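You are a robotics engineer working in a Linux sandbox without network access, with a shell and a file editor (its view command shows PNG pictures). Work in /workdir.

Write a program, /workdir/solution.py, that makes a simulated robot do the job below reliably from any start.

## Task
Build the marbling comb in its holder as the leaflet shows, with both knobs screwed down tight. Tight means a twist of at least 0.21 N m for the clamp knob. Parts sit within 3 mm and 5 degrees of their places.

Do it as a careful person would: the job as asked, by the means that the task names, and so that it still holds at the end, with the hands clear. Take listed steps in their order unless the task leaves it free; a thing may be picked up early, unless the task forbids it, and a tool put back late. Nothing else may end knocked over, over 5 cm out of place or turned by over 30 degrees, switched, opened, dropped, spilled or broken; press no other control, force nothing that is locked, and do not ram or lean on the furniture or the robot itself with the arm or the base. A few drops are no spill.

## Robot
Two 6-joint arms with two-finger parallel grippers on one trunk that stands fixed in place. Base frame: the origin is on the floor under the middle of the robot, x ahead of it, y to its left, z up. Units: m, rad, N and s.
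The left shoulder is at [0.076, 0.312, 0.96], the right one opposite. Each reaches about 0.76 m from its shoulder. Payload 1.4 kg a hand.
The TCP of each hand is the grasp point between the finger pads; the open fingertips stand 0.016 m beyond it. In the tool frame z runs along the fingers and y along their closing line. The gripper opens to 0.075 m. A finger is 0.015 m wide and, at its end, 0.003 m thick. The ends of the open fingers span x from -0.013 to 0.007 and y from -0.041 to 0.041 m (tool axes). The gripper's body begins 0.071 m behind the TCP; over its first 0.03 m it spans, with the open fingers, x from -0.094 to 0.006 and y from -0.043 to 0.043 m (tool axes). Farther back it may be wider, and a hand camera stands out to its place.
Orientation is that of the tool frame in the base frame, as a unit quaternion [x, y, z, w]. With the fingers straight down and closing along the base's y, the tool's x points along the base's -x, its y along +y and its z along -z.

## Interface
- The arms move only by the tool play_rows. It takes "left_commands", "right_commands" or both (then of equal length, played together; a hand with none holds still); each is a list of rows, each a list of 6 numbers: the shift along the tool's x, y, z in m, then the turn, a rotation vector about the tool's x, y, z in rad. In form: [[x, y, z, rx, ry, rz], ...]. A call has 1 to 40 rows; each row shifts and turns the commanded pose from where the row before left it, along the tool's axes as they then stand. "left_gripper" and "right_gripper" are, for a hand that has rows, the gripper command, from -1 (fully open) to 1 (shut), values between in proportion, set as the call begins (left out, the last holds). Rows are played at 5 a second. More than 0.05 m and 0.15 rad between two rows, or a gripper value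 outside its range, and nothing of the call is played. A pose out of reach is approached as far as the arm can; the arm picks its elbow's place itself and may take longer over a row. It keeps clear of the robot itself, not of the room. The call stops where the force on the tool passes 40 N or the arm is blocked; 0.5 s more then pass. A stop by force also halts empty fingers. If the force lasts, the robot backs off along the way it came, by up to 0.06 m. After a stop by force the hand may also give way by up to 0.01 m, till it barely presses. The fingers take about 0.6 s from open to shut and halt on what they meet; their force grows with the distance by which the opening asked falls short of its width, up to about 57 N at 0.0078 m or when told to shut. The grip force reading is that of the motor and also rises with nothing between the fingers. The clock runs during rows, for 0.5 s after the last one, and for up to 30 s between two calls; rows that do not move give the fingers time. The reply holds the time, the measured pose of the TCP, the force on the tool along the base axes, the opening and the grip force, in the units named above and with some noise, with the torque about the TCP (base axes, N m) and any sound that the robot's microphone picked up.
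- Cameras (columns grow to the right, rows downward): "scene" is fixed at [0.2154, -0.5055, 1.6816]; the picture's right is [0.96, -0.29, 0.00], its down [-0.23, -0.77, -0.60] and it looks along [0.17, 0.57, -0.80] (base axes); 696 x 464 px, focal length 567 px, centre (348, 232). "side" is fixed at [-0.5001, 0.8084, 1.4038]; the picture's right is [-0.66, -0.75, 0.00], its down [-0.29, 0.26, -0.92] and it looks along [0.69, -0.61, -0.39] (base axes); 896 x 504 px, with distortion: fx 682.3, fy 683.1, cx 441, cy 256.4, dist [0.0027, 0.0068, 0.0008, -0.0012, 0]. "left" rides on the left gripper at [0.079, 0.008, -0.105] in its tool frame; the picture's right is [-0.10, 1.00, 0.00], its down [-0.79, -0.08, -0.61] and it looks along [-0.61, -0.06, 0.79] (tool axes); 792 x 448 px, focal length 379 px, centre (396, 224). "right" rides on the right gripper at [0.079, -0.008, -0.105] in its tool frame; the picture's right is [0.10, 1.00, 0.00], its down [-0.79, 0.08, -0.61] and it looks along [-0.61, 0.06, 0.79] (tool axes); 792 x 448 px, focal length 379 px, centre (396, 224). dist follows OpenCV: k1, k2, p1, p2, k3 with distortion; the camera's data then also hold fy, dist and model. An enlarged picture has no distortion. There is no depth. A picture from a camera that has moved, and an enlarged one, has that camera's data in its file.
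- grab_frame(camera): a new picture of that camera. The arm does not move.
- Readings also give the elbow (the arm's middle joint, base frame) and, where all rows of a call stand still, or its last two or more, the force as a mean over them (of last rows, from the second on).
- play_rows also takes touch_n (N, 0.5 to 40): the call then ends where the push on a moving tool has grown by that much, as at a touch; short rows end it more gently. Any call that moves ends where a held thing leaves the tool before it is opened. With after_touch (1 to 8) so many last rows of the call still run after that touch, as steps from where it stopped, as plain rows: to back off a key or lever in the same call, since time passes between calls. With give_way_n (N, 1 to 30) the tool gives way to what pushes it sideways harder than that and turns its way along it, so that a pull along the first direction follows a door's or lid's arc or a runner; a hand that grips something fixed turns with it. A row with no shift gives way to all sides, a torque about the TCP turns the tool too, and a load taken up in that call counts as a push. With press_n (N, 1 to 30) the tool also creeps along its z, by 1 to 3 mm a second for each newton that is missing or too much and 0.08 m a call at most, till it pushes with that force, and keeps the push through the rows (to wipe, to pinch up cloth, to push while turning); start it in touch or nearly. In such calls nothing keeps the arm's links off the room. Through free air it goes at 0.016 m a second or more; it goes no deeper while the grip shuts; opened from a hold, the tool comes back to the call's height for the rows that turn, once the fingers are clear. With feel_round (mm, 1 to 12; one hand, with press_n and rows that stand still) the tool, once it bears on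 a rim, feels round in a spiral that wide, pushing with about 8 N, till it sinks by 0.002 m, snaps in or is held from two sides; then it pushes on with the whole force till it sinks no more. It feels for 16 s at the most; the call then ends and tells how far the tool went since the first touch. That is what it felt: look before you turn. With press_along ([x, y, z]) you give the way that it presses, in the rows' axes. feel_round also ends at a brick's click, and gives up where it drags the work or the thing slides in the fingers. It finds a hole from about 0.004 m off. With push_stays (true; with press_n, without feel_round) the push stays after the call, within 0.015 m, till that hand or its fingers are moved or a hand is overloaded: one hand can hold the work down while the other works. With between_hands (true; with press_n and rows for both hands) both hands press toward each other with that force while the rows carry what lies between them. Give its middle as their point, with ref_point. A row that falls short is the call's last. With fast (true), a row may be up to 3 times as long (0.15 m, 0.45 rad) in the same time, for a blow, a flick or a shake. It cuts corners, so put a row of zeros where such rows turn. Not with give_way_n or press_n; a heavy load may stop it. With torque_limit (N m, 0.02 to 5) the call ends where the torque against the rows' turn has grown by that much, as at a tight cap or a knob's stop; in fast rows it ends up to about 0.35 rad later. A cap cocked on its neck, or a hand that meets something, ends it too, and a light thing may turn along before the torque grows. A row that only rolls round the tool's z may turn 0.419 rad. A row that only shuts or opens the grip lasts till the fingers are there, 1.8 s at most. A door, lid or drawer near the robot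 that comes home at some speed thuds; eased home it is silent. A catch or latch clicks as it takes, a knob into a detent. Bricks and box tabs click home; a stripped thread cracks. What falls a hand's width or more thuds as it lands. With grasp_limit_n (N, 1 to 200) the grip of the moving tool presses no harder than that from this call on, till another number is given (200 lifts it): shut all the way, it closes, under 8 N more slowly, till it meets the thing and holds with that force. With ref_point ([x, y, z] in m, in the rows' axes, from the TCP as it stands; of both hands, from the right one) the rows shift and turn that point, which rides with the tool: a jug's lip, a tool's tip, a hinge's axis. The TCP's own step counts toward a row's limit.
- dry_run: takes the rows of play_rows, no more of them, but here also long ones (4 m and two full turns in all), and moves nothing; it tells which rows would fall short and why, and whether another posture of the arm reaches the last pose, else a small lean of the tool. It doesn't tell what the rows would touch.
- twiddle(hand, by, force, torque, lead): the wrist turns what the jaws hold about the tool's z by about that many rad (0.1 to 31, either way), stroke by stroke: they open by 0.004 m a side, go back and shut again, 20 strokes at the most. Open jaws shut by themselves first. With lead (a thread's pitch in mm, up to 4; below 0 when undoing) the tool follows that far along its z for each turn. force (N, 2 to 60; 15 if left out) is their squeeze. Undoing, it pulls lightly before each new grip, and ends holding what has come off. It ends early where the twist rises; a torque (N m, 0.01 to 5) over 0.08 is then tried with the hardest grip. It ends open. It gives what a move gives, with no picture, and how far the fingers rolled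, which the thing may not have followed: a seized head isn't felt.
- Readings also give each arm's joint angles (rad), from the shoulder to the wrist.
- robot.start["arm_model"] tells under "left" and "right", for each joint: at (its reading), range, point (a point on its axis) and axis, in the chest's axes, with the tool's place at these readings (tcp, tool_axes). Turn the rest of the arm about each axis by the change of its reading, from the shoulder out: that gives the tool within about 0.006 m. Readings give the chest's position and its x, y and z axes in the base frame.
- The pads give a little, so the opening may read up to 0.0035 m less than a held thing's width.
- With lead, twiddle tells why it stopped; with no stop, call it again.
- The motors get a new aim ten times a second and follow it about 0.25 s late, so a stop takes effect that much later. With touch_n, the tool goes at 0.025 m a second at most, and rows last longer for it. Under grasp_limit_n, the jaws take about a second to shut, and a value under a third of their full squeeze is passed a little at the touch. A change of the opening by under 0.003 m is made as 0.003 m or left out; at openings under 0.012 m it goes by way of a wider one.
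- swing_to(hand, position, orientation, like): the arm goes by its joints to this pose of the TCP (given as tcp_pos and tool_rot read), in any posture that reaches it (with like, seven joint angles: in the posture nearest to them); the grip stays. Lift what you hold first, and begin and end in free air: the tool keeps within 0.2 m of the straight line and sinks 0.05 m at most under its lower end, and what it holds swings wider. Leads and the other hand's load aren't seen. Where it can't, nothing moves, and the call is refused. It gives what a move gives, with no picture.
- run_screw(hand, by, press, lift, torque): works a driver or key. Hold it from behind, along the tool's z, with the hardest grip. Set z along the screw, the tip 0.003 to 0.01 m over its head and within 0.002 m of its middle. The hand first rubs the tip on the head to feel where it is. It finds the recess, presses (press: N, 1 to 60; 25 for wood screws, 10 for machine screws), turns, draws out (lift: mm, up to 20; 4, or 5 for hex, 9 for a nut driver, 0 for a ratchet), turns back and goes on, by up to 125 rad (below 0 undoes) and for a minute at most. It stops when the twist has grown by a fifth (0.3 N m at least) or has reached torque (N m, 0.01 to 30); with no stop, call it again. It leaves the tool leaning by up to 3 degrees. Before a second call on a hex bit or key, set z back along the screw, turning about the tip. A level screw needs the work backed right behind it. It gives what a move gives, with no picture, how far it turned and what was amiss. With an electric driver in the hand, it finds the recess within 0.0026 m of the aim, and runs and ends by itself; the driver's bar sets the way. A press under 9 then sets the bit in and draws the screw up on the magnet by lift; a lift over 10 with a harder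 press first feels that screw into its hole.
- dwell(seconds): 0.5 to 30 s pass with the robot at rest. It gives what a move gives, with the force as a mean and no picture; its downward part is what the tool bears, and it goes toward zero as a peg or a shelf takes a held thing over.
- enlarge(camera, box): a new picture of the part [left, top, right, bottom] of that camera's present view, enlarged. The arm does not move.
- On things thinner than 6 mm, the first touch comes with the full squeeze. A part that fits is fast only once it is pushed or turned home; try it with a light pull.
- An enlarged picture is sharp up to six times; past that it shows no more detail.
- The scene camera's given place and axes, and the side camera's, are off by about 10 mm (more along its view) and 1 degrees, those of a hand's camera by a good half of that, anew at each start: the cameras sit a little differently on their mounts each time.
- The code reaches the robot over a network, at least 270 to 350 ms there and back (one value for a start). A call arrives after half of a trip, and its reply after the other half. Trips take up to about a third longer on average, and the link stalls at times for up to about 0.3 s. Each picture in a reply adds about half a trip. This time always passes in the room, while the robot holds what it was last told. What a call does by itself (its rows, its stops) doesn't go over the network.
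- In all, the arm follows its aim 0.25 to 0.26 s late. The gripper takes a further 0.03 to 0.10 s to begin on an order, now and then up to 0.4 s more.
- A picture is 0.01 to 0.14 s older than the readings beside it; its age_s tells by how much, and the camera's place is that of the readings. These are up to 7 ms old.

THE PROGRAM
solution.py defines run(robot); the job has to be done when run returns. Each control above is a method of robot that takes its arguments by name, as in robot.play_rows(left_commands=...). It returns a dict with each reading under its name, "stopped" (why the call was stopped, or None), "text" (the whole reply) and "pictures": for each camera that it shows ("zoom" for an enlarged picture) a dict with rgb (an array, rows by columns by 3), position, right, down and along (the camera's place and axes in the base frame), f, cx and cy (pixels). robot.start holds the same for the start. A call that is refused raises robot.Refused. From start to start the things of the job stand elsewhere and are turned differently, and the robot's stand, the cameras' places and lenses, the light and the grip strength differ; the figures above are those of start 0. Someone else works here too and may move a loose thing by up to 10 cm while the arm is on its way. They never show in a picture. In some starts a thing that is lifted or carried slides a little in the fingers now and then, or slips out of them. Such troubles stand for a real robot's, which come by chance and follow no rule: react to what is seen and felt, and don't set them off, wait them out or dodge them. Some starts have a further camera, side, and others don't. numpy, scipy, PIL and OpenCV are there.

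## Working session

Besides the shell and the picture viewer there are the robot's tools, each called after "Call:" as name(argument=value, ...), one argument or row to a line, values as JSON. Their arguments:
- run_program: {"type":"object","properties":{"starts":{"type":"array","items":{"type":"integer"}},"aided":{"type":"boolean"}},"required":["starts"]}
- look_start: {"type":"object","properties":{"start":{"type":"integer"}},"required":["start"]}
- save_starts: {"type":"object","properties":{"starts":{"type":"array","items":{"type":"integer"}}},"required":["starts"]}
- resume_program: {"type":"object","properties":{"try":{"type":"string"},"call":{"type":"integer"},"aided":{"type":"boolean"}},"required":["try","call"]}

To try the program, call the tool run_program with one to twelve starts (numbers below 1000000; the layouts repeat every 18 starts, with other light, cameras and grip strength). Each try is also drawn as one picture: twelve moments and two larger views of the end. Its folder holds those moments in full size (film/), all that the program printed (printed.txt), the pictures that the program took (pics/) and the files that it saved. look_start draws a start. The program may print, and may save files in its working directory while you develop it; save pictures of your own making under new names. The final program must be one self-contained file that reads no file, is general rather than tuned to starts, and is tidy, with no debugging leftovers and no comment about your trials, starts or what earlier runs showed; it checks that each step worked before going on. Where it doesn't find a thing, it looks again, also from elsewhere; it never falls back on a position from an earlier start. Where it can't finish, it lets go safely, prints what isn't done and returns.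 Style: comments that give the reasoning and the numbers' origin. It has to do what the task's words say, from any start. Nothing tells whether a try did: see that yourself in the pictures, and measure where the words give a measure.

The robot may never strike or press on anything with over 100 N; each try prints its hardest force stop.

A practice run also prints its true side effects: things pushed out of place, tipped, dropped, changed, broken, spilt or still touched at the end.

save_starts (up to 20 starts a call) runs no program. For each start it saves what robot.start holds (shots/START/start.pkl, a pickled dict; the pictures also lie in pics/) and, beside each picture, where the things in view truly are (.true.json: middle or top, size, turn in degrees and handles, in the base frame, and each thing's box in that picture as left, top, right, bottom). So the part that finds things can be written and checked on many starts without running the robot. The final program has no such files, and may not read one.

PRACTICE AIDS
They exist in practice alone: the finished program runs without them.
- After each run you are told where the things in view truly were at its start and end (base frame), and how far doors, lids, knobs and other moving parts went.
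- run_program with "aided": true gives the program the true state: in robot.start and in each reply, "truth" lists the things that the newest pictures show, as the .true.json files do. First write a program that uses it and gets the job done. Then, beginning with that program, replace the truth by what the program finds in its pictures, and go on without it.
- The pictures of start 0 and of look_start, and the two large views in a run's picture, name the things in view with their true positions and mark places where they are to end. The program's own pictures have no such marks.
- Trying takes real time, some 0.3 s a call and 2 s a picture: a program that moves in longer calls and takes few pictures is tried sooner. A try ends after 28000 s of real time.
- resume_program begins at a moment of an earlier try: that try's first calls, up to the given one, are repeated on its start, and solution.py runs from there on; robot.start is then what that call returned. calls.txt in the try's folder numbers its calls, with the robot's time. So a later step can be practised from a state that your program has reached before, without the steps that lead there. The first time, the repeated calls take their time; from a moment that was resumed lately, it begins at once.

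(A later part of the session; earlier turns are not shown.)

View /workdir/v/k.png

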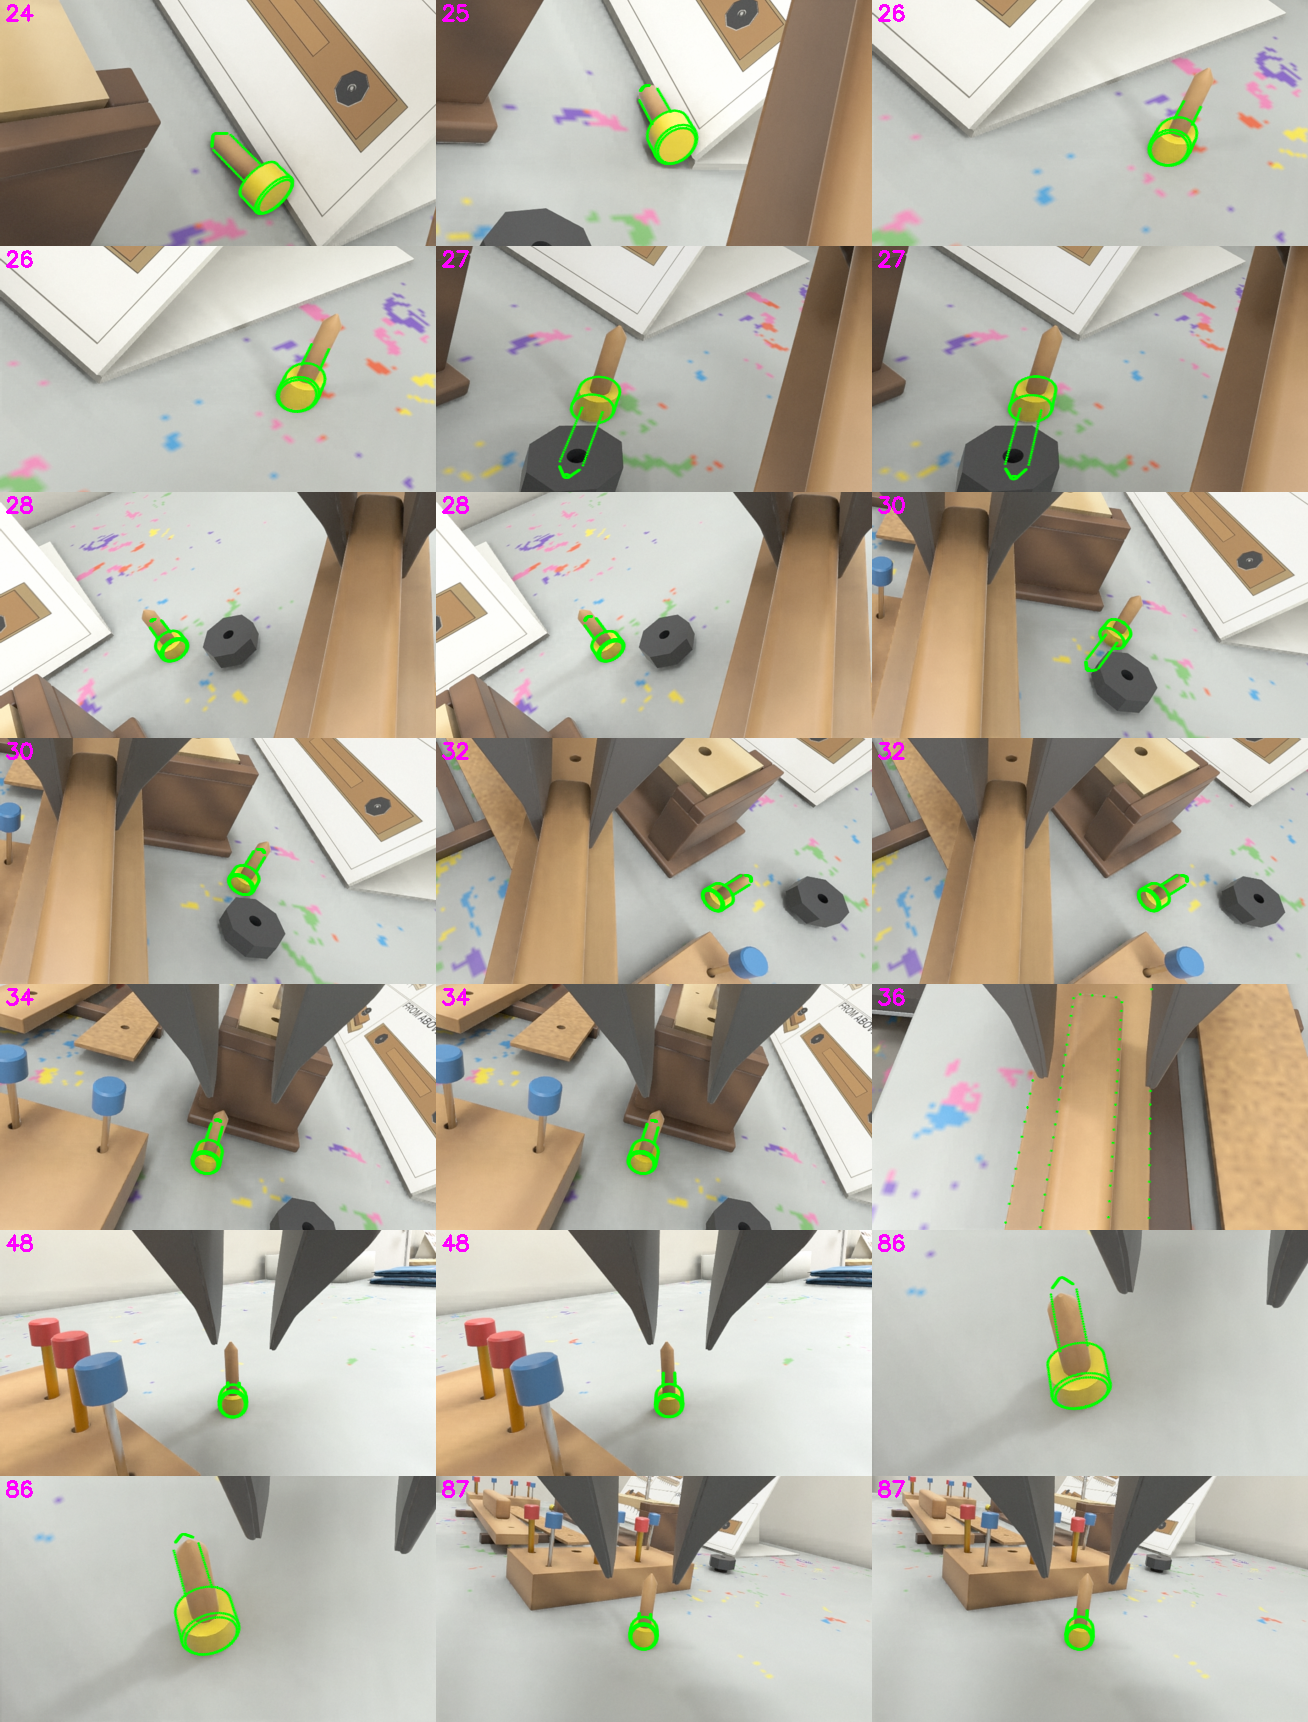

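```bash
cd /workdir; sed -n 60,400p src/40_bench.py
```

```text
        return self.arms["left" if arm.side == "right" else "right"]

    def company(self, arm):
        """The other arm's links and hand, unless that arm waits at its side or will do so."""
        return self.other(arm).body() if len(self.at_work) > 1 else []

    def obstacles(self, arm, without=()):
        other, company = self.other(arm), self.company(arm)
        return self.things(without) + company + ([other.held()] if company and other.load else [])

    # ------------------------------------------------------------ keeping clear

    def clearance(self, arm, poses, opening, without=(), load=None, floor=0.0):
        """For a stack of tool poses: how far the hand, and a load in it, stay from the table and all things."""
        camera, opening = arm.mount @ (-CAMERA_BEHIND * MM * UP), np.broadcast_to(opening, len(poses.p))
        fingers = (poses @ hand_corners(opening))[..., 2].min(-1) + 3 * MM  # their tips may all but touch the table
        lowest = np.minimum(fingers, (poses @ camera)[..., 2] - CAMERA_RADIUS * MM)
        gaps, things = lowest - self.table + floor, self.obstacles(arm, without) + self.unsure
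        # The plate that carries the arms reaches 0.13 m ahead at shoulder height.
        for point, radius in ((camera, CAMERA_RADIUS * MM), (np.array([-0.044, 0, -0.085]), 0.05), (np.zeros(3), 0.04)):
            gaps = np.minimum(gaps, (poses @ point - [0.13, 0, 0.96])[..., ::2].max(-1) - radius)
        # Its foot reaches 0.15 m ahead up to a height of 0.85 m, and the robot keeps the wrist's joints 63 mm from that.
        wrist = link_ends(arm.side, arm.joints(poses))[:, 1:, ::2]
        gaps = np.minimum(gaps, norm((wrist - [0.15, 0.85]).clip(0)).min(-1) - 0.063)
        cloud = np.vstack([thing.pose @ thing.shape.skin for thing in things])
        middles = poses @ np.array([0, 0, -0.08])
        cloud = cloud[np.all((cloud > middles.min(0, initial=9) - 0.16) & (cloud < middles.max(0, initial=-9) + 0.16), 1)]
        tree = cKDTree(cloud)
        for k in np.flatnonzero(gaps > 0):
            near = cloud[tree.query_ball_point(middles[k], 0.15)]
            near = near[near[:, 2] > lowest[k] - 0.04]
            gaps[k] = hand_distance(poses[k].inv @ near, opening[k], camera).min(initial=min(gaps[k], 0.04))
        if load:
            points = poses @ (load.pose @ load.shape.skin[::len(load.shape.skin) // 250 + 1])
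            gaps = np.minimum(gaps, np.minimum(points[..., 2] - self.table, points[..., 0] - 0.13).min(-1))
            for thing in things:
                gaps = np.minimum(gaps, thing.distance(points).min(-1))
        return gaps

    def elbow_room(self, arm, poses):
        """For a stack of tool poses: how much nearer to the other arm the robot would let this one come.

        It keeps the middle line of each arm, from the elbow to the fingers and the camera, 65 mm from the other arm.
        """
        corners = np.concatenate([link_ends(arm.side, arm.joints(poses)), poses @ np.array([-0.02 * UP, arm.mount.p])], 1)
        line = np.concatenate(np.linspace(corners[:, :-1], corners[:, 1:], 4), 1)
        return np.min([np.ones(len(line))] + [thing.distance(line).min(-1) for thing in self.company(arm)], 0) - 0.065

    def detours(self, arm, start, goal):
        """Yields ways between two poses, as their corners in joint space: raised ever higher, then at random."""
        first, last, raising = arm.joints(start), arm.joints(goal), np.array([0, -1, 0, 1, 0, 0])  # keeps the tool's tilt
        for up, down in sorted(grid(*[(0, 0.08, 0.17, 0.3, 0.45)] * 2), key=sum):
            yield [first] + [(q + by * raising).clip(JOINT_LOW, JOINT_HIGH) for q, by in ((first, up), (last, down)) if by] + [last]
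        steps = RANDOM.uniform([0, 0.6], [0.6, 1], (2000, 2))[..., None] * goal.minus(start)
        scatter = np.linspace(0.03, 0.15, 2000)[:, None, None] * (RANDOM.normal(size=(2000, 2, 3)) + 0.7 * UP)
        vias = start.turned(steps[..., 3:], start.p) + steps[..., :3] + scatter
        fine = (arm.leeway(vias) > 0.05) & np.all((vias.p > [0.22, -0.55, 0.8]) & (vias.p < [0.75, 0.55, 1.2]), -1)
        corners = arm.joints(vias[fine.all(1)])
        for pair in corners[::len(corners) // 75 + 1]:
            yield [first, *pair, last]

    def route(self, arm, start, goal, opening, without=(), load=None):
        """Poses to swing through from start to goal, and the pace that is safe."""
        detours, best, most = self.detours(arm, start, goal), None, -1.0
        for tried in range(400):
            corners = np.array(next(detours, best))
            if tried > 100 and len(best) > 2:  # bend the best way so far
                corners = best.copy()
                corners[1:-1] = RANDOM.normal(best[1:-1], 0.05).clip(JOINT_LOW, JOINT_HIGH)
            legs = [np.linspace(a, b, int(np.abs(b - a).max() / 0.03) + 2) for a, b in zip(corners, corners[1:])]
            poses = forward(arm.side, np.vstack(legs) + arm.offsets)
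            from_ends = np.array([norm(poses.p - poses.p[k]) for k in (0, -1)])
            # Under way, the hand stays above whatever may have been put on the table unseen.
            floor = -np.minimum(0.055, 0.2 * from_ends.min(0))
            gaps = np.array([self.clearance(arm, poses, opening, without, load, floor), self.elbow_room(arm, poses)])

            def spare(wanted, widening):
                return np.min(gaps - np.minimum(wanted, (gaps[:, [0, -1], None] - 2 * MM + widening * from_ends).min(1)))

            # The arm cuts corners by up to a centimetre at speed, but less so near a move's ends.
            if spare(15 * MM, 0.25) >= 0:
                return forward(arm.side, corners[1:] + arm.offsets), 1.0
            if spare(7 * MM, 0.05) > most:
                best, most = corners, spare(7 * MM, 0.05)
            if tried >= 24 and most >= 0:
                break
        if most < -2 * MM:
            raise Trouble(f"there is no clear way for the {arm.side} hand")
        return forward(arm.side, best[1:] + arm.offsets), 0.35

    def go(self, arm, goal, opening=None, without=(), pace=1.0, **options):
        """Takes a hand through free air to a pose."""
        if arm.leeway(goal) < 0:
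            raise Trouble("a pose is out of reach")
        if arm not in self.at_work:  # unless both were set to work, one hand waits at its side
            for other in list(self.at_work):
                self.park(other)
            self.at_work.add(arm)
        if opening is not None and self.clearance(arm, arm.pose[None], opening)[0] < 6 * MM and opening < arm.opening - 3 * MM:
            arm.rise(0.03, pace=0.4)  # else the closing fingers would catch what they have just let go
        for _ in range(3):  # the robot may cut a swing short to keep clear of itself
            arm.find_aim()
            way, safe = self.route(arm, arm.pose, goal, max(arm.opening, opening or 0), without, arm.load)
            stopped = arm.swing(*way, pace=min(pace, safe), opening=opening, **options)
            arm.check_load()
            if stopped != "fell short":
                break
        if stopped:
            raise Trouble(f"the {arm.side} hand stopped on its way: {stopped}")

    def park(self, arm):
        self.go(arm, spot(arm.side, 0.28, 0.43, 0.98, 10, 12), hold=1)
        self.at_work.remove(arm)

    # ------------------------------------------------------------ looking round

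    def vantages(self, arm, points, count=500):
        """Random free poses of a hand, and how well its camera sees each of the points from there (0 to 1)."""
        x, y, z, heading, tilt, roll = RANDOM.uniform([0.22, -0.05, 0.9, -60, -10, -40], [0.66, 0.52, 1.03, 100, 50, 40], (8 * count, 6)).T
        s = SIDE[arm.side]
        poses = Pose(np.c_[x, s * y, z], hand_turn(-s * heading * DEG, tilt * DEG) @ about(2, roll * DEG))
        poses = poses[arm.leeway(poses) > 0.2][:count]
        poses = poses[self.clearance(arm, poses, 0.0, floor=-0.09) > 0.03]  # over whatever may stand unknown
        probe, values = arm.foresee(0.0), []
        for pose in poses:
            probe.pose = pose @ arm.mount
            seen = probe.shows(probe.project(points), 20)
            for thing in (self.holder, self.leaflet or self.leaflet_at(0.15, 0)):
                seen[seen] = ~thing.hides(probe.pose.p, points[seen], 4 * MM)
            values.append(seen * np.minimum(1, (0.32 / norm(points - probe.pose.p)) ** 2))
        return poses, np.array(values)

    def viewpoint(self, arm, points, opening, near=None, shun=None, without=()):
        """A free pose from which a hand's camera sees the points well: close by, `near` a tool pose, and not from `shun`."""
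        count, middle, probe = 4000, points.mean(0), arm.foresee(opening)
        aside = 260 if arm.load else 60  # a thing in the hand takes up the middle of the picture
        heading, tilt, roll, column, row, distance = RANDOM.uniform([-1.4, -0.2, -0.7, 396 - aside, 50, 0.15],
                                                                    [1.4, 1.1, 0.7, 396 + aside, 150, 0.5], (count, 6)).T
        R = hand_turn(bearing(middle - arm.base) + heading, tilt) @ about(2, roll)
        sight = unit(np.c_[np.c_[column, row] - probe.centre, np.full(count, probe.f)]) * distance[:, None]
        poses = Pose(middle - (R @ (arm.mount @ sight)[..., None])[..., 0], R)
        steep = unit((poses @ arm.mount).p - middle)[:, 2]
        worth = np.minimum(1, 0.19 / distance) * np.clip(steep / 0.45, 0.01, 1)
        if near is not None:
            worth = worth / (1 + 0.4 * norm(poses.minus(near)[:, 3:]))
        if shun is not None:
            worth = worth * np.clip(norm(poses @ arm.mount.p - shun) / 0.12, 0.2, 1)
        order = np.argsort(-worth)
        order = order[(arm.leeway(poses[order]) > 0.15) & (self.elbow_room(arm, poses[order]) > 0.025)]
        free = (k for some in np.array_split(order, 20)
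                for k in some[self.clearance(arm, poses[some], opening, load=arm.load) > 0.015])
        screens, best, best_worth = self.obstacles(arm, without), None, 0.0
        for k in free:
            if worth[k] < best_worth:
                break
            probe.pose = poses[k] @ arm.mount
            seen = probe.shows(probe.project(points), 10)
            for thing in screens + [arm.held(poses[k]) for _ in [arm.load] if arm.load]:
                seen[seen] = ~thing.hides(probe.pose.p, points[seen], MM)
            value = worth[k] * max(seen.mean(), 0.01) ** 2  # a part may be thought hidden because it is not where it is thought
            if value > best_worth:
                best, best_worth = poses[k], value
        note("viewpoint", arm.side, len(order), round(best_worth, 2))  # DEV
        if best is None:
            raise Trouble(f"the {arm.side} camera has no view of its work")
        return best

    def sweep(self, arm, count, near=None):
        """Yields views that show the arm's half of the table, or the place `near`, from different sides."""
        points = grid(np.arange(0.3, 0.79, 0.03), SIDE[arm.side] * np.arange(-0.09, 0.53, 0.03), [self.table + 0.01])
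        points = points[self.holder.distance(points) > 0.005]
        wanted = np.ones(len(points)) if near is None else np.exp(-(norm(points - near) / 0.15) ** 2)
        poses, values = self.vantages(arm, points)
        wanted = wanted / (values.mean(0) + 0.03) ** 0.5  # nooks that few poses show count the more
        for _ in range(count):
            best = (values * wanted).sum(1).argmax()
            wanted = wanted * np.exp(-values[best])
            values[norm(poses.p - poses.p[best]) < 0.09] *= 0.3
            self.go(arm, poses[best], 0.0, hold=1)
            yield arm.look()

    def survey(self):
        """Calibrates both arms on the holder and returns views of the whole table."""
        views = []
        for arm in self.arms.values():
            self.park(arm)
        for side, arm in self.arms.items():
            for x in (0.27, 0.32, 0.37):
                if x > 0.27:  # something dark lay behind the fingers
                    self.go(arm, spot(side, x, 0.45, 0.95, -20, 12), hold=1)
                views.append(arm.look())
                arm.white = views[-1].white
                if arm.find_mount(views[-1:]):
                    break
            else:
                raise Trouble(f"the {side} camera does not show its fingers")
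            for pose in self.sighting_poses(arm):
                if arm.leeway(pose) > 0.1:
                    self.go(arm, pose, 0.0, hold=1)
                    views.append(arm.look())
                    self.calibration.sight(views[-1])
            if len(self.calibration.sightings[side]) < 3:
                raise Trouble(f"the {side} camera does not find the holder")
            for view in self.sweep(arm, 4):
                views.append(view)
                self.calibration.sight(view, 1)
        for view in views:
            self.arms[view.side].place(view)
        return views

    def sighting_poses(self, arm):
        """Postures that tell the six joints' offsets apart. The first ones are safe with the holder unknown."""
        yield spot(arm.side, 0.42, 0.10, 1.0, 10, 24)
        yield spot(arm.side, 0.31, 0.10, 0.96, 12, 35, -30)
        if not self.calibration.sightings[arm.side]:
            yield spot(arm.side, 0.36, 0.28, 0.97, 20, 35)
        if self.calibration.sightings[arm.side]:
            x, y, _ = self.holder.pose.p * [1, SIDE[arm.side], 1]
            yield spot(arm.side, x - 0.08, y + 0.12, 0.92, 10, 45)
            yield spot(arm.side, x - 0.12, y + 0.22, 0.92, 62, 33, 35)
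            yield spot(arm.side, x - 0.12, y + 0.37, 0.93, 34, 45)

    # ------------------------------------------------------------ finding things

    def scan(self, views):
        screens = [self.holder.pose @ HOLDER.solids[k].skin() for k in (0, -1, -2)]  # the bar and its two posts
        return Scan(views, screens + [thing.pose @ thing.shape.skin for thing in [self.leaflet] + self.fitted])

    def may_lie(self, thing):
        """Whether a thing is on the table and not behind the leaflet, and a raised knob has a block under it."""
        (x, y, z), (behind, aside, _) = (frame.pose.inv @ thing.pose.p for frame in (self.holder, self.leaflet))
        blocks = [block.distance(thing.pose.p[None])[0] for block in self.loose if block.shape is BLOCK]
        afloat = thing.shape is KNOB and z + BAR_HEIGHT > 25 * MM and min(blocks, default=1) > 14 * MM
        return TABLE_FRONT < x < TABLE_BACK and y < TABLE_SIDE and (behind < 0 or abs(aside) > 0.21) and not afloat

    def candidates(self, scan, shape, rests, count, taken=(), known=()):
        """The things that are most likely parts of a kind, by their colours and their fit to the views' edges.

        A `known` part that these views hardly show, as behind the holder, still counts for more than a splash of paint.
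        """
        small, misses, found = len(shape.skin) < 500, [miss for miss in self.misses if miss.shape is shape], []
        search = scan.search(shape, [rest + self.table * UP for rest in rests], 0.05 if small else 0.3, taken)
        search = (entry for entry in search if self.may_lie(entry[1]))
        for score, thing in itertools.islice(search, count and count + small + len(misses)):
            spread = [3 * MM, 3 * MM, 1.5 * MM, DEG, DEG, 12 * DEG] if small else [4 * MM, 4 * MM, 2 * MM, 0.5 * DEG, 0.5 * DEG, 2 * DEG]
            fit = track(scan.views, thing, spread, (3, 2) if small else (8, 5, 3, 2), [self.holder], thing.pose.p)
            note("candidate", shape.name, round(score, 2), round(fit.share, 2), fit.count, (self.holder.pose.inv @ fit.pose.p / MM).round(), round(fit.pose.yaw / DEG))  # DEV
            doubts = sum(norm(miss.pose.p - fit.pose.p) < 0.015 for miss in misses)
            found.append((score * fit.share * 0.5 ** doubts, thing.at(fit.pose)))
        for old in (old for old in known if old.shape is shape):
            again = [entry for entry in found if norm(entry[1].pose.p - old.pose.p) < 0.015]
            found = [entry for entry in found if entry not in again] + [max(again + [(0.12, old)], key=lambda entry: entry[0])]
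        return [thing for _, thing in sorted(found, key=lambda entry: -entry[0])[:count]]

    def find_things(self, views):
        """Finds all that stands on the table in views of it. The hands must be empty."""
        if not self.leaflet:
            spread = [0.022, 0.06, 0.5 * MM, 0.001, 0.001, 0.08]
            fits = [locate(views, self.leaflet_at(0.11, 0), spread, [self.holder], tries=0) for _ in range(2)]
            self.leaflet = Thing(LEAFLET, max(fits, key=lambda fit: fit.count).pose)
        scan, counts = self.scan(views), collections.Counter(KIT) - collections.Counter(thing.shape for thing in self.fitted)
        known = [thing for thing in self.loose if thing not in self.misses]
        self.loose, self.unsure = [thing for thing in self.loose if thing.shape is RACK], []
        self.find_strips(scan, [shape for shape in THICKNESS if counts[shape]], [old for old in known if old.shape in THICKNESS])
        for shape in (BLOCK, THICK, THIN, PEG, KNOB):
            rests, taken = RESTS[shape], [thing for thing in self.loose if shape is BLOCK and thing.shape in THICKNESS]
            if shape in self.paint:  # by now a pin may have fallen
                rests, taken = rests + LYING[shape][:1], self.paint[shape]
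            elif shape in (THICK, THIN):
                self.paint[shape] = [thing for _, thing in scan.search(shape, [LYING[shape][0] + self.table * UP], 0.08)]
            self.loose += self.candidates(scan, shape, rests, counts[shape], taken, known)

    def find_strips(self, scan, shapes, known):
        """Finds the strips. Unless one lies where it is known, the cork is told by its speckles: it is three times as grainy."""
        def corkiness(strip):
            return sum(1 if old.shape is CORK else -1 for old in known if norm(old.pose.p - strip.pose.p) < 0.025) + grain(strip)

        def grain(strip):
            points, values = strip.pose @ (grid((-15, 15), np.arange(-160, 161, 2), [0]) * MM), [[0.01]]
            for view in scan.views:
                pixels = view.project(points)
                step = 1.5 * unit(view.project(points + MM * strip.pose.R[:, 1]) - pixels)
                before, here, after = (view.brightness(pixels + k * step) for k in (-1, 0, 1))
                sharp = view.shows(pixels, 5) & (norm(points - view.pose.p) < 0.33) & (view.sample("wood", pixels) > 0.3)
                values.append(np.abs(before + after - 2 * here)[sharp])
            return np.median(np.concatenate(values))

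        strips = self.candidates(scan, STRIP, RESTS[STRIP], len(shapes))
        if len(strips) < len(shapes):
            raise Trouble("a strip is not in sight")
        for strip, shape in zip(sorted(strips, key=corkiness, reverse=True), shapes):
            fits = [track(scan.views, Thing(shape, rest), [2 * MM, 2 * MM, MM, 0.5 * DEG, 0.5 * DEG, DEG], (6, 4, 3, 2), [self.holder], rest.p)
                    for rest in strip_rests(Thing(shape, strip.pose), self.table)]
            note("strip", shape.name, [round(fit.score, 2) for fit in fits])  # DEV
            pose = max(fits, key=lambda fit: fit.score).pose
            if not self.loose:  # the cork starts on the rack's far half
                self.loose.append(Thing(RACK, level(np.r_[pose.p[:2], self.table], pose.yaw) @ Pose([-38 * MM, 0, 0])))
            self.loose.append(Thing(shape, pose))
```

```bash
cd /workdir; sed -n 1,275p src/60_building.py
```

```text
# ---------------------------------------------------------------- fitting the parts

RELEASE = 11 * MM  # a pin or peg is let go this far above its seat, where the fingers are well clear of the bar
CORK_TOP = HEAD + CORK_THICKNESS
CLAMP_TOP = CORK_TOP + CLAMP_THICKNESS
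# Each part's place in the pin bar's frame, in the leaflet's order, each row from right to left.
PLACES = ([(shape, (x, y, HEAD / 2)) for shape, holes in ((THICK, THICK_HOLES), (THIN, THIN_HOLES), (PEG, PEG_HOLES)) for x, y, _ in holes]
          + [(CORK, (0, 0, CORK_TOP)), (CLAMP, (0, 0, CLAMP_TOP))] + [(KNOB, (0, s * STUD_Y, CLAMP_TOP + 12)) for s in (-1, 1)])
HOME = 2.2 * MM  # a part may stand this high over its place: the 3 mm allowed, less the error of measuring it
FLAT = np.pi / 4  # from one flat of a knob to the next
SNUG, TIGHT = 0.12, 0.35  # N m beyond the joints' friction; the 0.21 asked for, with room for readings that scatter by 0.05
KNOB_OPENING = 42 * MM  # wide enough to swing round a knob's corners
LIGHT_GRIP, FIRM_GRIP = 10, 35  # N
# Level shifts to and fro, in turn along x and y. Unlike a circle, they draw a hole's middle over what is in it.
# An arm gives way far more sideways than outward, so those along y are twice as long.
WIGGLE = np.vstack([np.outer(np.sin(np.arange(1, 9) * np.pi / 4), way) for way in ((1, 0, 0), (0, 2, 0), (1, 0, 0))])
# The pin bar lies loose in the holder's pockets. A pull can leave its front edge on their lips, which are 9.6 mm high.
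ON_LIPS = Pose().turned(np.array([0, 11 * DEG, 0]), np.array([25, 0, -12]) * MM) + [-1.5 * MM, 0, 0]


def tops(shape):
    """The points of a part by which it is judged to be home, and pressed there."""
    return grid([0], (-106, 106), [0]) * MM if shape in THICKNESS else HEAD / 2 * MM * UP[None]


class Builder(Fetcher):
    """Fits the parts. The soft joints make each small move half a millimetre wrong, so all fits end by touch.

    A place is a thing at the pose where it belongs; it is in `fitted` once the part is there.
    """

    def fetch_for(self, place, goals, lift):
        """Gets the small part that is due, from the right, into a hand. Returns the arm and the best of the goal poses."""
        parts = sorted((thing for thing in self.loose if thing.shape is place.shape), key=lambda thing: thing.pose.p[1])
        onward = self.fitting(self.find(place.shape), goals, lift)
        parts = [part for part in parts if part.pose.p[1] < parts[0].pose.p[1] + 0.15]
        arm = self.fetch(max(parts, key=lambda part: (self.plan(part, onward, 0) or [0])[0]), onward)
        score, tools = self.rate(arm, arm.load.pose[None], goals, 1.0, np.array([arm.width + PLAY - 2 * MM]), lift)
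        if score[0] == 0:
            raise Trouble(f"a {place.shape.name} sits badly in the fingers")
        return arm, tools[0] @ arm.load.pose

    def stack(self, things):
        """The solids, in the pin bar's frame, of the heads and of the strips among things that are in their places."""
        heads, layers = [], []
        for thing in things:
            at = self.holder.pose.inv @ thing.pose.p
            if thing.shape in THICKNESS:
                layers += [Prism(s.corners, s.foot + at[2], s.top + at[2]) for s in thing.shape.solids if isinstance(s, Prism)]
            elif thing.shape is not KNOB:
                heads.append(Rod(thing.shape.head / MM, (0, HEAD - 0.8), at[:2] / MM, step=1.5))
        return heads, layers

    def sight_bar(self, views, bar, point, others):
        """The pin bar's pose as the views show it round a point, or else `bar`.

        Much of the bar gets hidden, so it is first found together with its holder and all that is fitted, and each
        time from where the holder is known to be. Strips have 0.7 mm of play on the studs: the last fit is without them.
        """
        holder, (heads, layers) = self.holder.pose, self.stack(self.fitted)
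        whole = Thing(Shape("comb", HOLDER.solids + heads + layers), holder)
        fit = locate(views, whole, [1.5 * MM] * 3 + [0.2 * DEG] * 3, others, point, by_colour=False, tries=5)
        strips = [thing.at(fit.pose @ holder.inv @ thing.pose) for thing in self.fitted if thing.shape in THICKNESS]
        last = track(views, Thing(Shape("comb", BAR.solids + heads), fit.pose), [0.5 * MM] * 3 + [0.2 * DEG] * 3, (3, 2), others + strips, point)
        note("bar", round(fit.share, 2), fit.count, ((fit.pose @ (holder.inv @ point) - point) / MM).round(1), (fit.pose.minus(holder)[3:] / DEG).round(1), round(last.share, 2), last.count, ((last.pose @ (fit.pose.inv @ point) - point) / MM).round(1))  # DEV
        for view in views:  # DEV
            keep(view, *others, Thing(BAR, last.pose))  # DEV
        return last.pose if last.share > 0.75 and last.count >= 20 else fit.pose if fit.share > 0.65 and fit.count >= 30 else bar

    def sight_part(self, arm, bar, spread):
        """Measures the held pin, peg or knob and the bar under it in one picture. Returns the bar's pose."""
        arm.check_load()
        tip = arm.load.shape.tip
        view = arm.look(arm.held().pose @ (0.6 * tip), 0.15)
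        held = arm.held()
        for doubt in (spread, 2.5, 5):  # it may have slid in the fingers
            fit = locate([view], held, doubt * in_own_axes(held.pose, [1.3, 0.8, 1.3, 0.8, 2.5, 0]), [Thing(BAR, bar + -2.5 * MM * UP)], by_colour=False)
            note("in hand", round(fit.share, 2), fit.count, (turn_vector((held.pose.inv @ fit.pose).R) / DEG).round(1), "tip", ((held.pose.inv @ fit.pose @ tip - tip) / MM).round(1))  # DEV
            if fit.share > 0.76:
                arm.load.pose, held.pose = arm.pose.inv @ fit.pose, fit.pose
                return self.sight_bar([view], bar, held.pose @ tip, [held])
        keep(view, held.at(fit.pose))  # DEV
        raise Trouble(f"a {held.shape.name} is not in the hand as it should be")

    def watch(self, helper, shun=None):
        """Brings a hand to where its camera sees both studs, the bar round them and a strip above."""
        shown = np.array([(-4, 0, -8), (-4, 0, -18), (-27, 0, -45), (0, 0, 30), (-22, 40, 30), (22, -40, 30)])
        points = self.holder.pose @ (STUD_TOPS[:, None] + shown * MM).reshape(-1, 3)
        self.at_work.add(helper)
        self.go(helper, self.viewpoint(helper, points, 0.0, shun=shun), 0.0, hold=2)

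    def fit_strip(self, views, held, body, spread):
        """The best fit of a held strip. With only one of its ends found, three quarters of the outline still fit."""
        fits = []
        for doubt in (spread, 3, 5, 3):
            guess = held.at(max(fits, key=lambda fit: fit.count).pose) if len(fits) == 3 else held
            fits.append(locate(views, guess, doubt * in_own_axes(held.pose, [1.5, 1.5, 0.7, 0.4, 0.7, 0.7]), body, by_colour=False, tries=6))
            note("in hand", round(fits[-1].share, 2), fits[-1].count, ((held.pose.inv @ fits[-1].pose).minus(Pose()) / UNITS).round(1))  # DEV
            if fits[-1].share > 0.88:
                break
        for view in views:  # DEV
            keep(view, held.at(max(fits, key=lambda fit: fit.share).pose))  # DEV
        return max(fits, key=lambda fit: fit.share)

    def sight_strip(self, arm, bar, spread):
        """Measures the held strip with the other hand's camera, and the bar too while it shows. Returns the bar's pose."""
        helper = self.other(arm)
        for attempt in range(3):
            arm.check_load()
            if attempt:
                self.watch(helper, shun=helper.pose @ helper.mount.p)
            views = [helper.look(stud - 0.008 * UP, 0.18) for stud in self.holder.pose @ STUD_TOPS]
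            fit = self.fit_strip(views, arm.held(), arm.body(), spread)
            if fit.share > 0.72:
                arm.load.pose = arm.pose.inv @ fit.pose
                high = (bar.inv @ fit.pose.p)[2] - THICKNESS[arm.load.shape] > (STUD_HEIGHT + 6) * MM
                return self.sight_bar(views, bar, bar.p, [arm.held()] + arm.body()) if high else bar
        raise Trouble(f"a {arm.load.shape.name} is not in the hand as it should be")

    def sight_seat(self, place, views, bar):
        """The pose of a part that is in its place or up to 20 mm over it, or None if the views do not show it there.

        It is measured against the bar in the same views, as the joints' play shifts both by up to 4 mm.
        """
        shape, back = place.shape, self.holder.pose.inv
        shift = self.sight_bar(views, bar, place.pose.p, [place.at(bar @ back @ place.pose)]) @ back
        others = [thing.at(shift @ thing.pose) for thing in [self.holder] + self.fitted if thing is not place]
        seat = shift @ place.pose
        spins, spread = ((0, FLAT / 2), [0.7, 0.7, 2, 1, 1, 6]) if shape is KNOB else ((0,), [0.7, 0.7, 2, 1.5, 1, 0.3])
        guesses = [seat @ level(rise * MM * UP, spin) for rise in (0, 5, 10, 15) for spin in spins]
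        fit = best_of(views, place, guesses, spread, others, by_colour=False)
        colour = shape in (THICK, THIN, PEG) and colour_match(views[0], seat, shape.patches[:1])
        note("seated", shape.name, round(fit.share, 2), fit.count, round(colour, 2), (fit.pose.minus(seat) / UNITS).round(1))  # DEV
        for view in views:  # DEV
            keep(view, place.at(fit.pose))  # DEV
        off = fit.pose.p - seat.p
        if fit.share > 0.7 and off[2] > -4 * MM and norm(off[:2]) < 4 * MM:  # else it has fitted the part below
            return shift.inv @ fit.pose
        return place.pose if colour > 0.4 else None

    def confirm(self, place, views, bar):
        """Checks that a part which has been let go is down in its place."""
        seen = self.sight_seat(place, views, bar)
        if seen is None or (seen @ tops(place.shape) - place.pose @ tops(place.shape))[:, 2].max() > HOME:
            raise Trouble(f"a {place.shape.name} does not seem to sit in its place")

    # ------------------------------------------------------------ pins and pegs

    def insert(self, place):
        """Sets a pin or peg into its hole in the bar."""
        if place in self.fitted:
            return
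        bar, length = self.holder.pose, norm(place.shape.tip) - HEAD / 2 * MM
        hole = bar.inv @ place.pose.p * [1, 1, 0]
        arm, goal = self.fetch_for(place, level(place.pose.p + RELEASE * UP, HEADINGS), length - 5 * MM)
        pin = arm.load

        def tool(height):  # with the tip that far over the hole
            return bar @ level(hole + height * UP - pin.shape.tip, goal.yaw - bar.yaw) @ pin.pose.inv

        def tip():
            return bar.inv @ arm.held().pose @ pin.shape.tip - hole

        self.go(arm, tool(8 * MM), hold=2)
        for _ in range(5):
            bar = self.sight_part(arm, bar, 1)
            for _ in range(3):
                arm.settle(tool(2.5 * MM), pin.pose @ pin.shape.tip, (0.5 * MM, 1.5 * MM), 5)
                bar = self.sight_part(arm, bar, 0.7)
                note("off", (tip() / MM).round(1))  # DEV
                if norm(tip()[:2]) < 0.7 * MM:
                    break
            arm.line(arm.aim_for(tool(-8 * MM)), pace=0.07, hold=1)
            note("in", (tip() / MM).round(1))  # DEV
            if -4.5 * MM < tip()[2] < -2.5 * MM:  # the point rubs on the rim
                arm.line(arm.aim + -4 * MM * UP, pace=0.07, hold=1)
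            for _ in range(3):
                if tip()[2] < -4.5 * MM:
                    break
                # The tip stands on the bar, which tells its range from the camera. Draw it across the hole.
                bar = self.sight_part(arm, bar, 1)
                sight = bar.inv @ (arm.pose @ arm.mount.p) - hole - tip()
                miss = tip() - sight * np.clip(tip()[2] / sight[2], -0.02, 0.02)
                arm.line(arm.aim + bar.R @ (-(miss + 1.5 * MM * unit(miss)) * [1, 1, 0]), pace=0.02, hold=2)
                note("drawn", (miss / MM).round(1), (tip() / MM).round(1))  # DEV
            if tip()[2] < -4.5 * MM:
                bar = self.sight_part(arm, bar, 1)  # the pin may as well have tipped in the fingers
                note("seen", (tip() / MM).round(1))  # DEV
                if tip()[2] < -3 * MM and norm(tip()[:2]) < 3 * MM:
                    break
            arm.line(arm.command(tool(7 * MM)), pace=0.2, hold=2)
        else:
            raise Trouble(f"a {pin.shape.name} does not enter its hole")
        arm.line(arm.aim_for(tool(RELEASE - length)), pace=0.15, hold=1, touch_n=15)
        note("down", (tip() / MM).round(1))  # DEV
        self.let_go(arm, 0.025)
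        self.confirm(place, [arm.look(place.pose.p, 0.13)], bar)
        self.fitted.append(place)

    # ------------------------------------------------------------ strips

    def lower_over(self, arm, studs, over, depth, sight):
        """Lowers the held part over studs till they are `depth` deep in it.

        `over` is its pose in the bar's frame with the underside level with their tops; `sight` measures it and the bar.
        Returns the bar's pose as last seen.
        """
        part, bar, holes = arm.load, self.holder.pose, over.inv @ studs
        turns = np.arange(1, 40) * np.pi / 4
        spiral = 3.3 * MM * np.sin(turns / 10)[:, None] * about(2, turns)[..., 0]  # out and back in, five times round

        def tool(height):
            return bar @ (over + height * UP) @ part.pose.inv

        def offsets():
            return bar.inv @ arm.held().pose @ holes - studs

        for _ in range(5):
            bar = sight(arm, bar, 1.5)
            for _ in range(3):
                arm.settle(tool(3 * MM), part.pose @ holes.mean(0), (0.5 * MM, 1.5 * MM), 4)
                bar = sight(arm, bar, 0.7)
                note("off", (offsets() / MM).round(1).tolist())  # DEV
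                if norm(offsets()[:, :2]).max() < 0.8 * MM:
                    break
            arm.line(arm.aim_for(tool(-9 * MM)), pace=0.07, hold=1)
            for rub in range(3):
                if rub:
                    miss = (offsets().mean(0) * [1, 1, 0]).clip(-2 * MM, 2 * MM)
                    arm.play(arm.aim + (spiral - bar.R @ miss), hold=1)
                bar = sight(arm, bar, 1)
                note("on", rub, (offsets() / MM).round(1).tolist(), arm.force)  # DEV
                if offsets()[:, 2].max() < -depth and norm(offsets()[:, :2]).max() < 3 * MM:
                    return bar
            arm.line(arm.command(tool(14 * MM)), pace=0.2, hold=2)
        raise Trouble(f"a {part.shape.name} does not go over its stud")

    def fetch_strip(self, strip, goal):
        """Gets a strip into a hand that can bring it to the goal. Returns the arm.

        No arm reaches the holder with a hand that points down, as it must to take a strip off the rack.
        So the other hand takes it over, by its faces.
        """
        edges, faces = GRIPS[strip.shape], FACE_GRIPS[strip.shape]
        scores = {}
        for giver in self.arms.values():  # the taker's camera must point away from the giver, not to block its view
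            fit = faces.fit * (SIDE[giver.side] * faces.poses.R[:, 1, 2] < 0)
            scores[giver] = self.rate(self.other(giver), faces.poses, goal[None], fit[:, None], faces.width + PLAY, 0.015, [strip])[0]

        def pairs(giver, holds):
            return scores[giver] * (SIDE[giver.side] * (holds.inv.p[..., 1, None] - faces.poses.inv.p[:, 1]) > HANDS_APART)

        onward = np.array([pairs(arm, edges.poses).max(1) * edges.firm for arm in scores])
        if strip.shape is CORK and (self.plan(strip, onward, 0) or [0])[0] < 0.15:  # the clamp bar lies too close to it
            self.put_away(self.fetch(self.find(CLAMP), self.movable(self.find(CLAMP))))
        giver = self.fetch(strip, onward)
        return self.hand_over(giver, faces, pairs(giver, giver.load.pose))

    def lay(self, place):
        """Lays a strip over the studs, while the other hand's camera watches."""
        if place in self.fitted:
            return
        bar, over = self.holder.pose, Pose((STUD_HEIGHT * MM + THICKNESS[place.shape]) * UP)
        arm = self.fetch_strip(self.find(place.shape), bar @ over + -7 * MM * UP)
        self.go(arm, bar @ over @ arm.load.pose.inv + 15 * MM * UP, pace=0.6, hold=2)
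        self.watch(self.other(arm))
        bar = self.lower_over(arm, STUD_TOPS, over, 3 * MM, self.sight_strip)
        self.park(self.other(arm))
        # A stud widens 11 mm down, and a strip that is off its middle gets caught there.
        depth = (bar @ over.p - arm.held().pose.p)[2]
        arm.line(arm.command(arm.pose + (depth - 17 * MM) * UP), pace=0.07)
        arm.play(arm.aim + 3 * MM * WIGGLE, hold=1)
        note("deep", ((bar.inv @ arm.held().pose @ (over.inv @ STUD_TOPS) - STUD_TOPS) / MM).round(1).tolist(), arm.force)  # DEV
```

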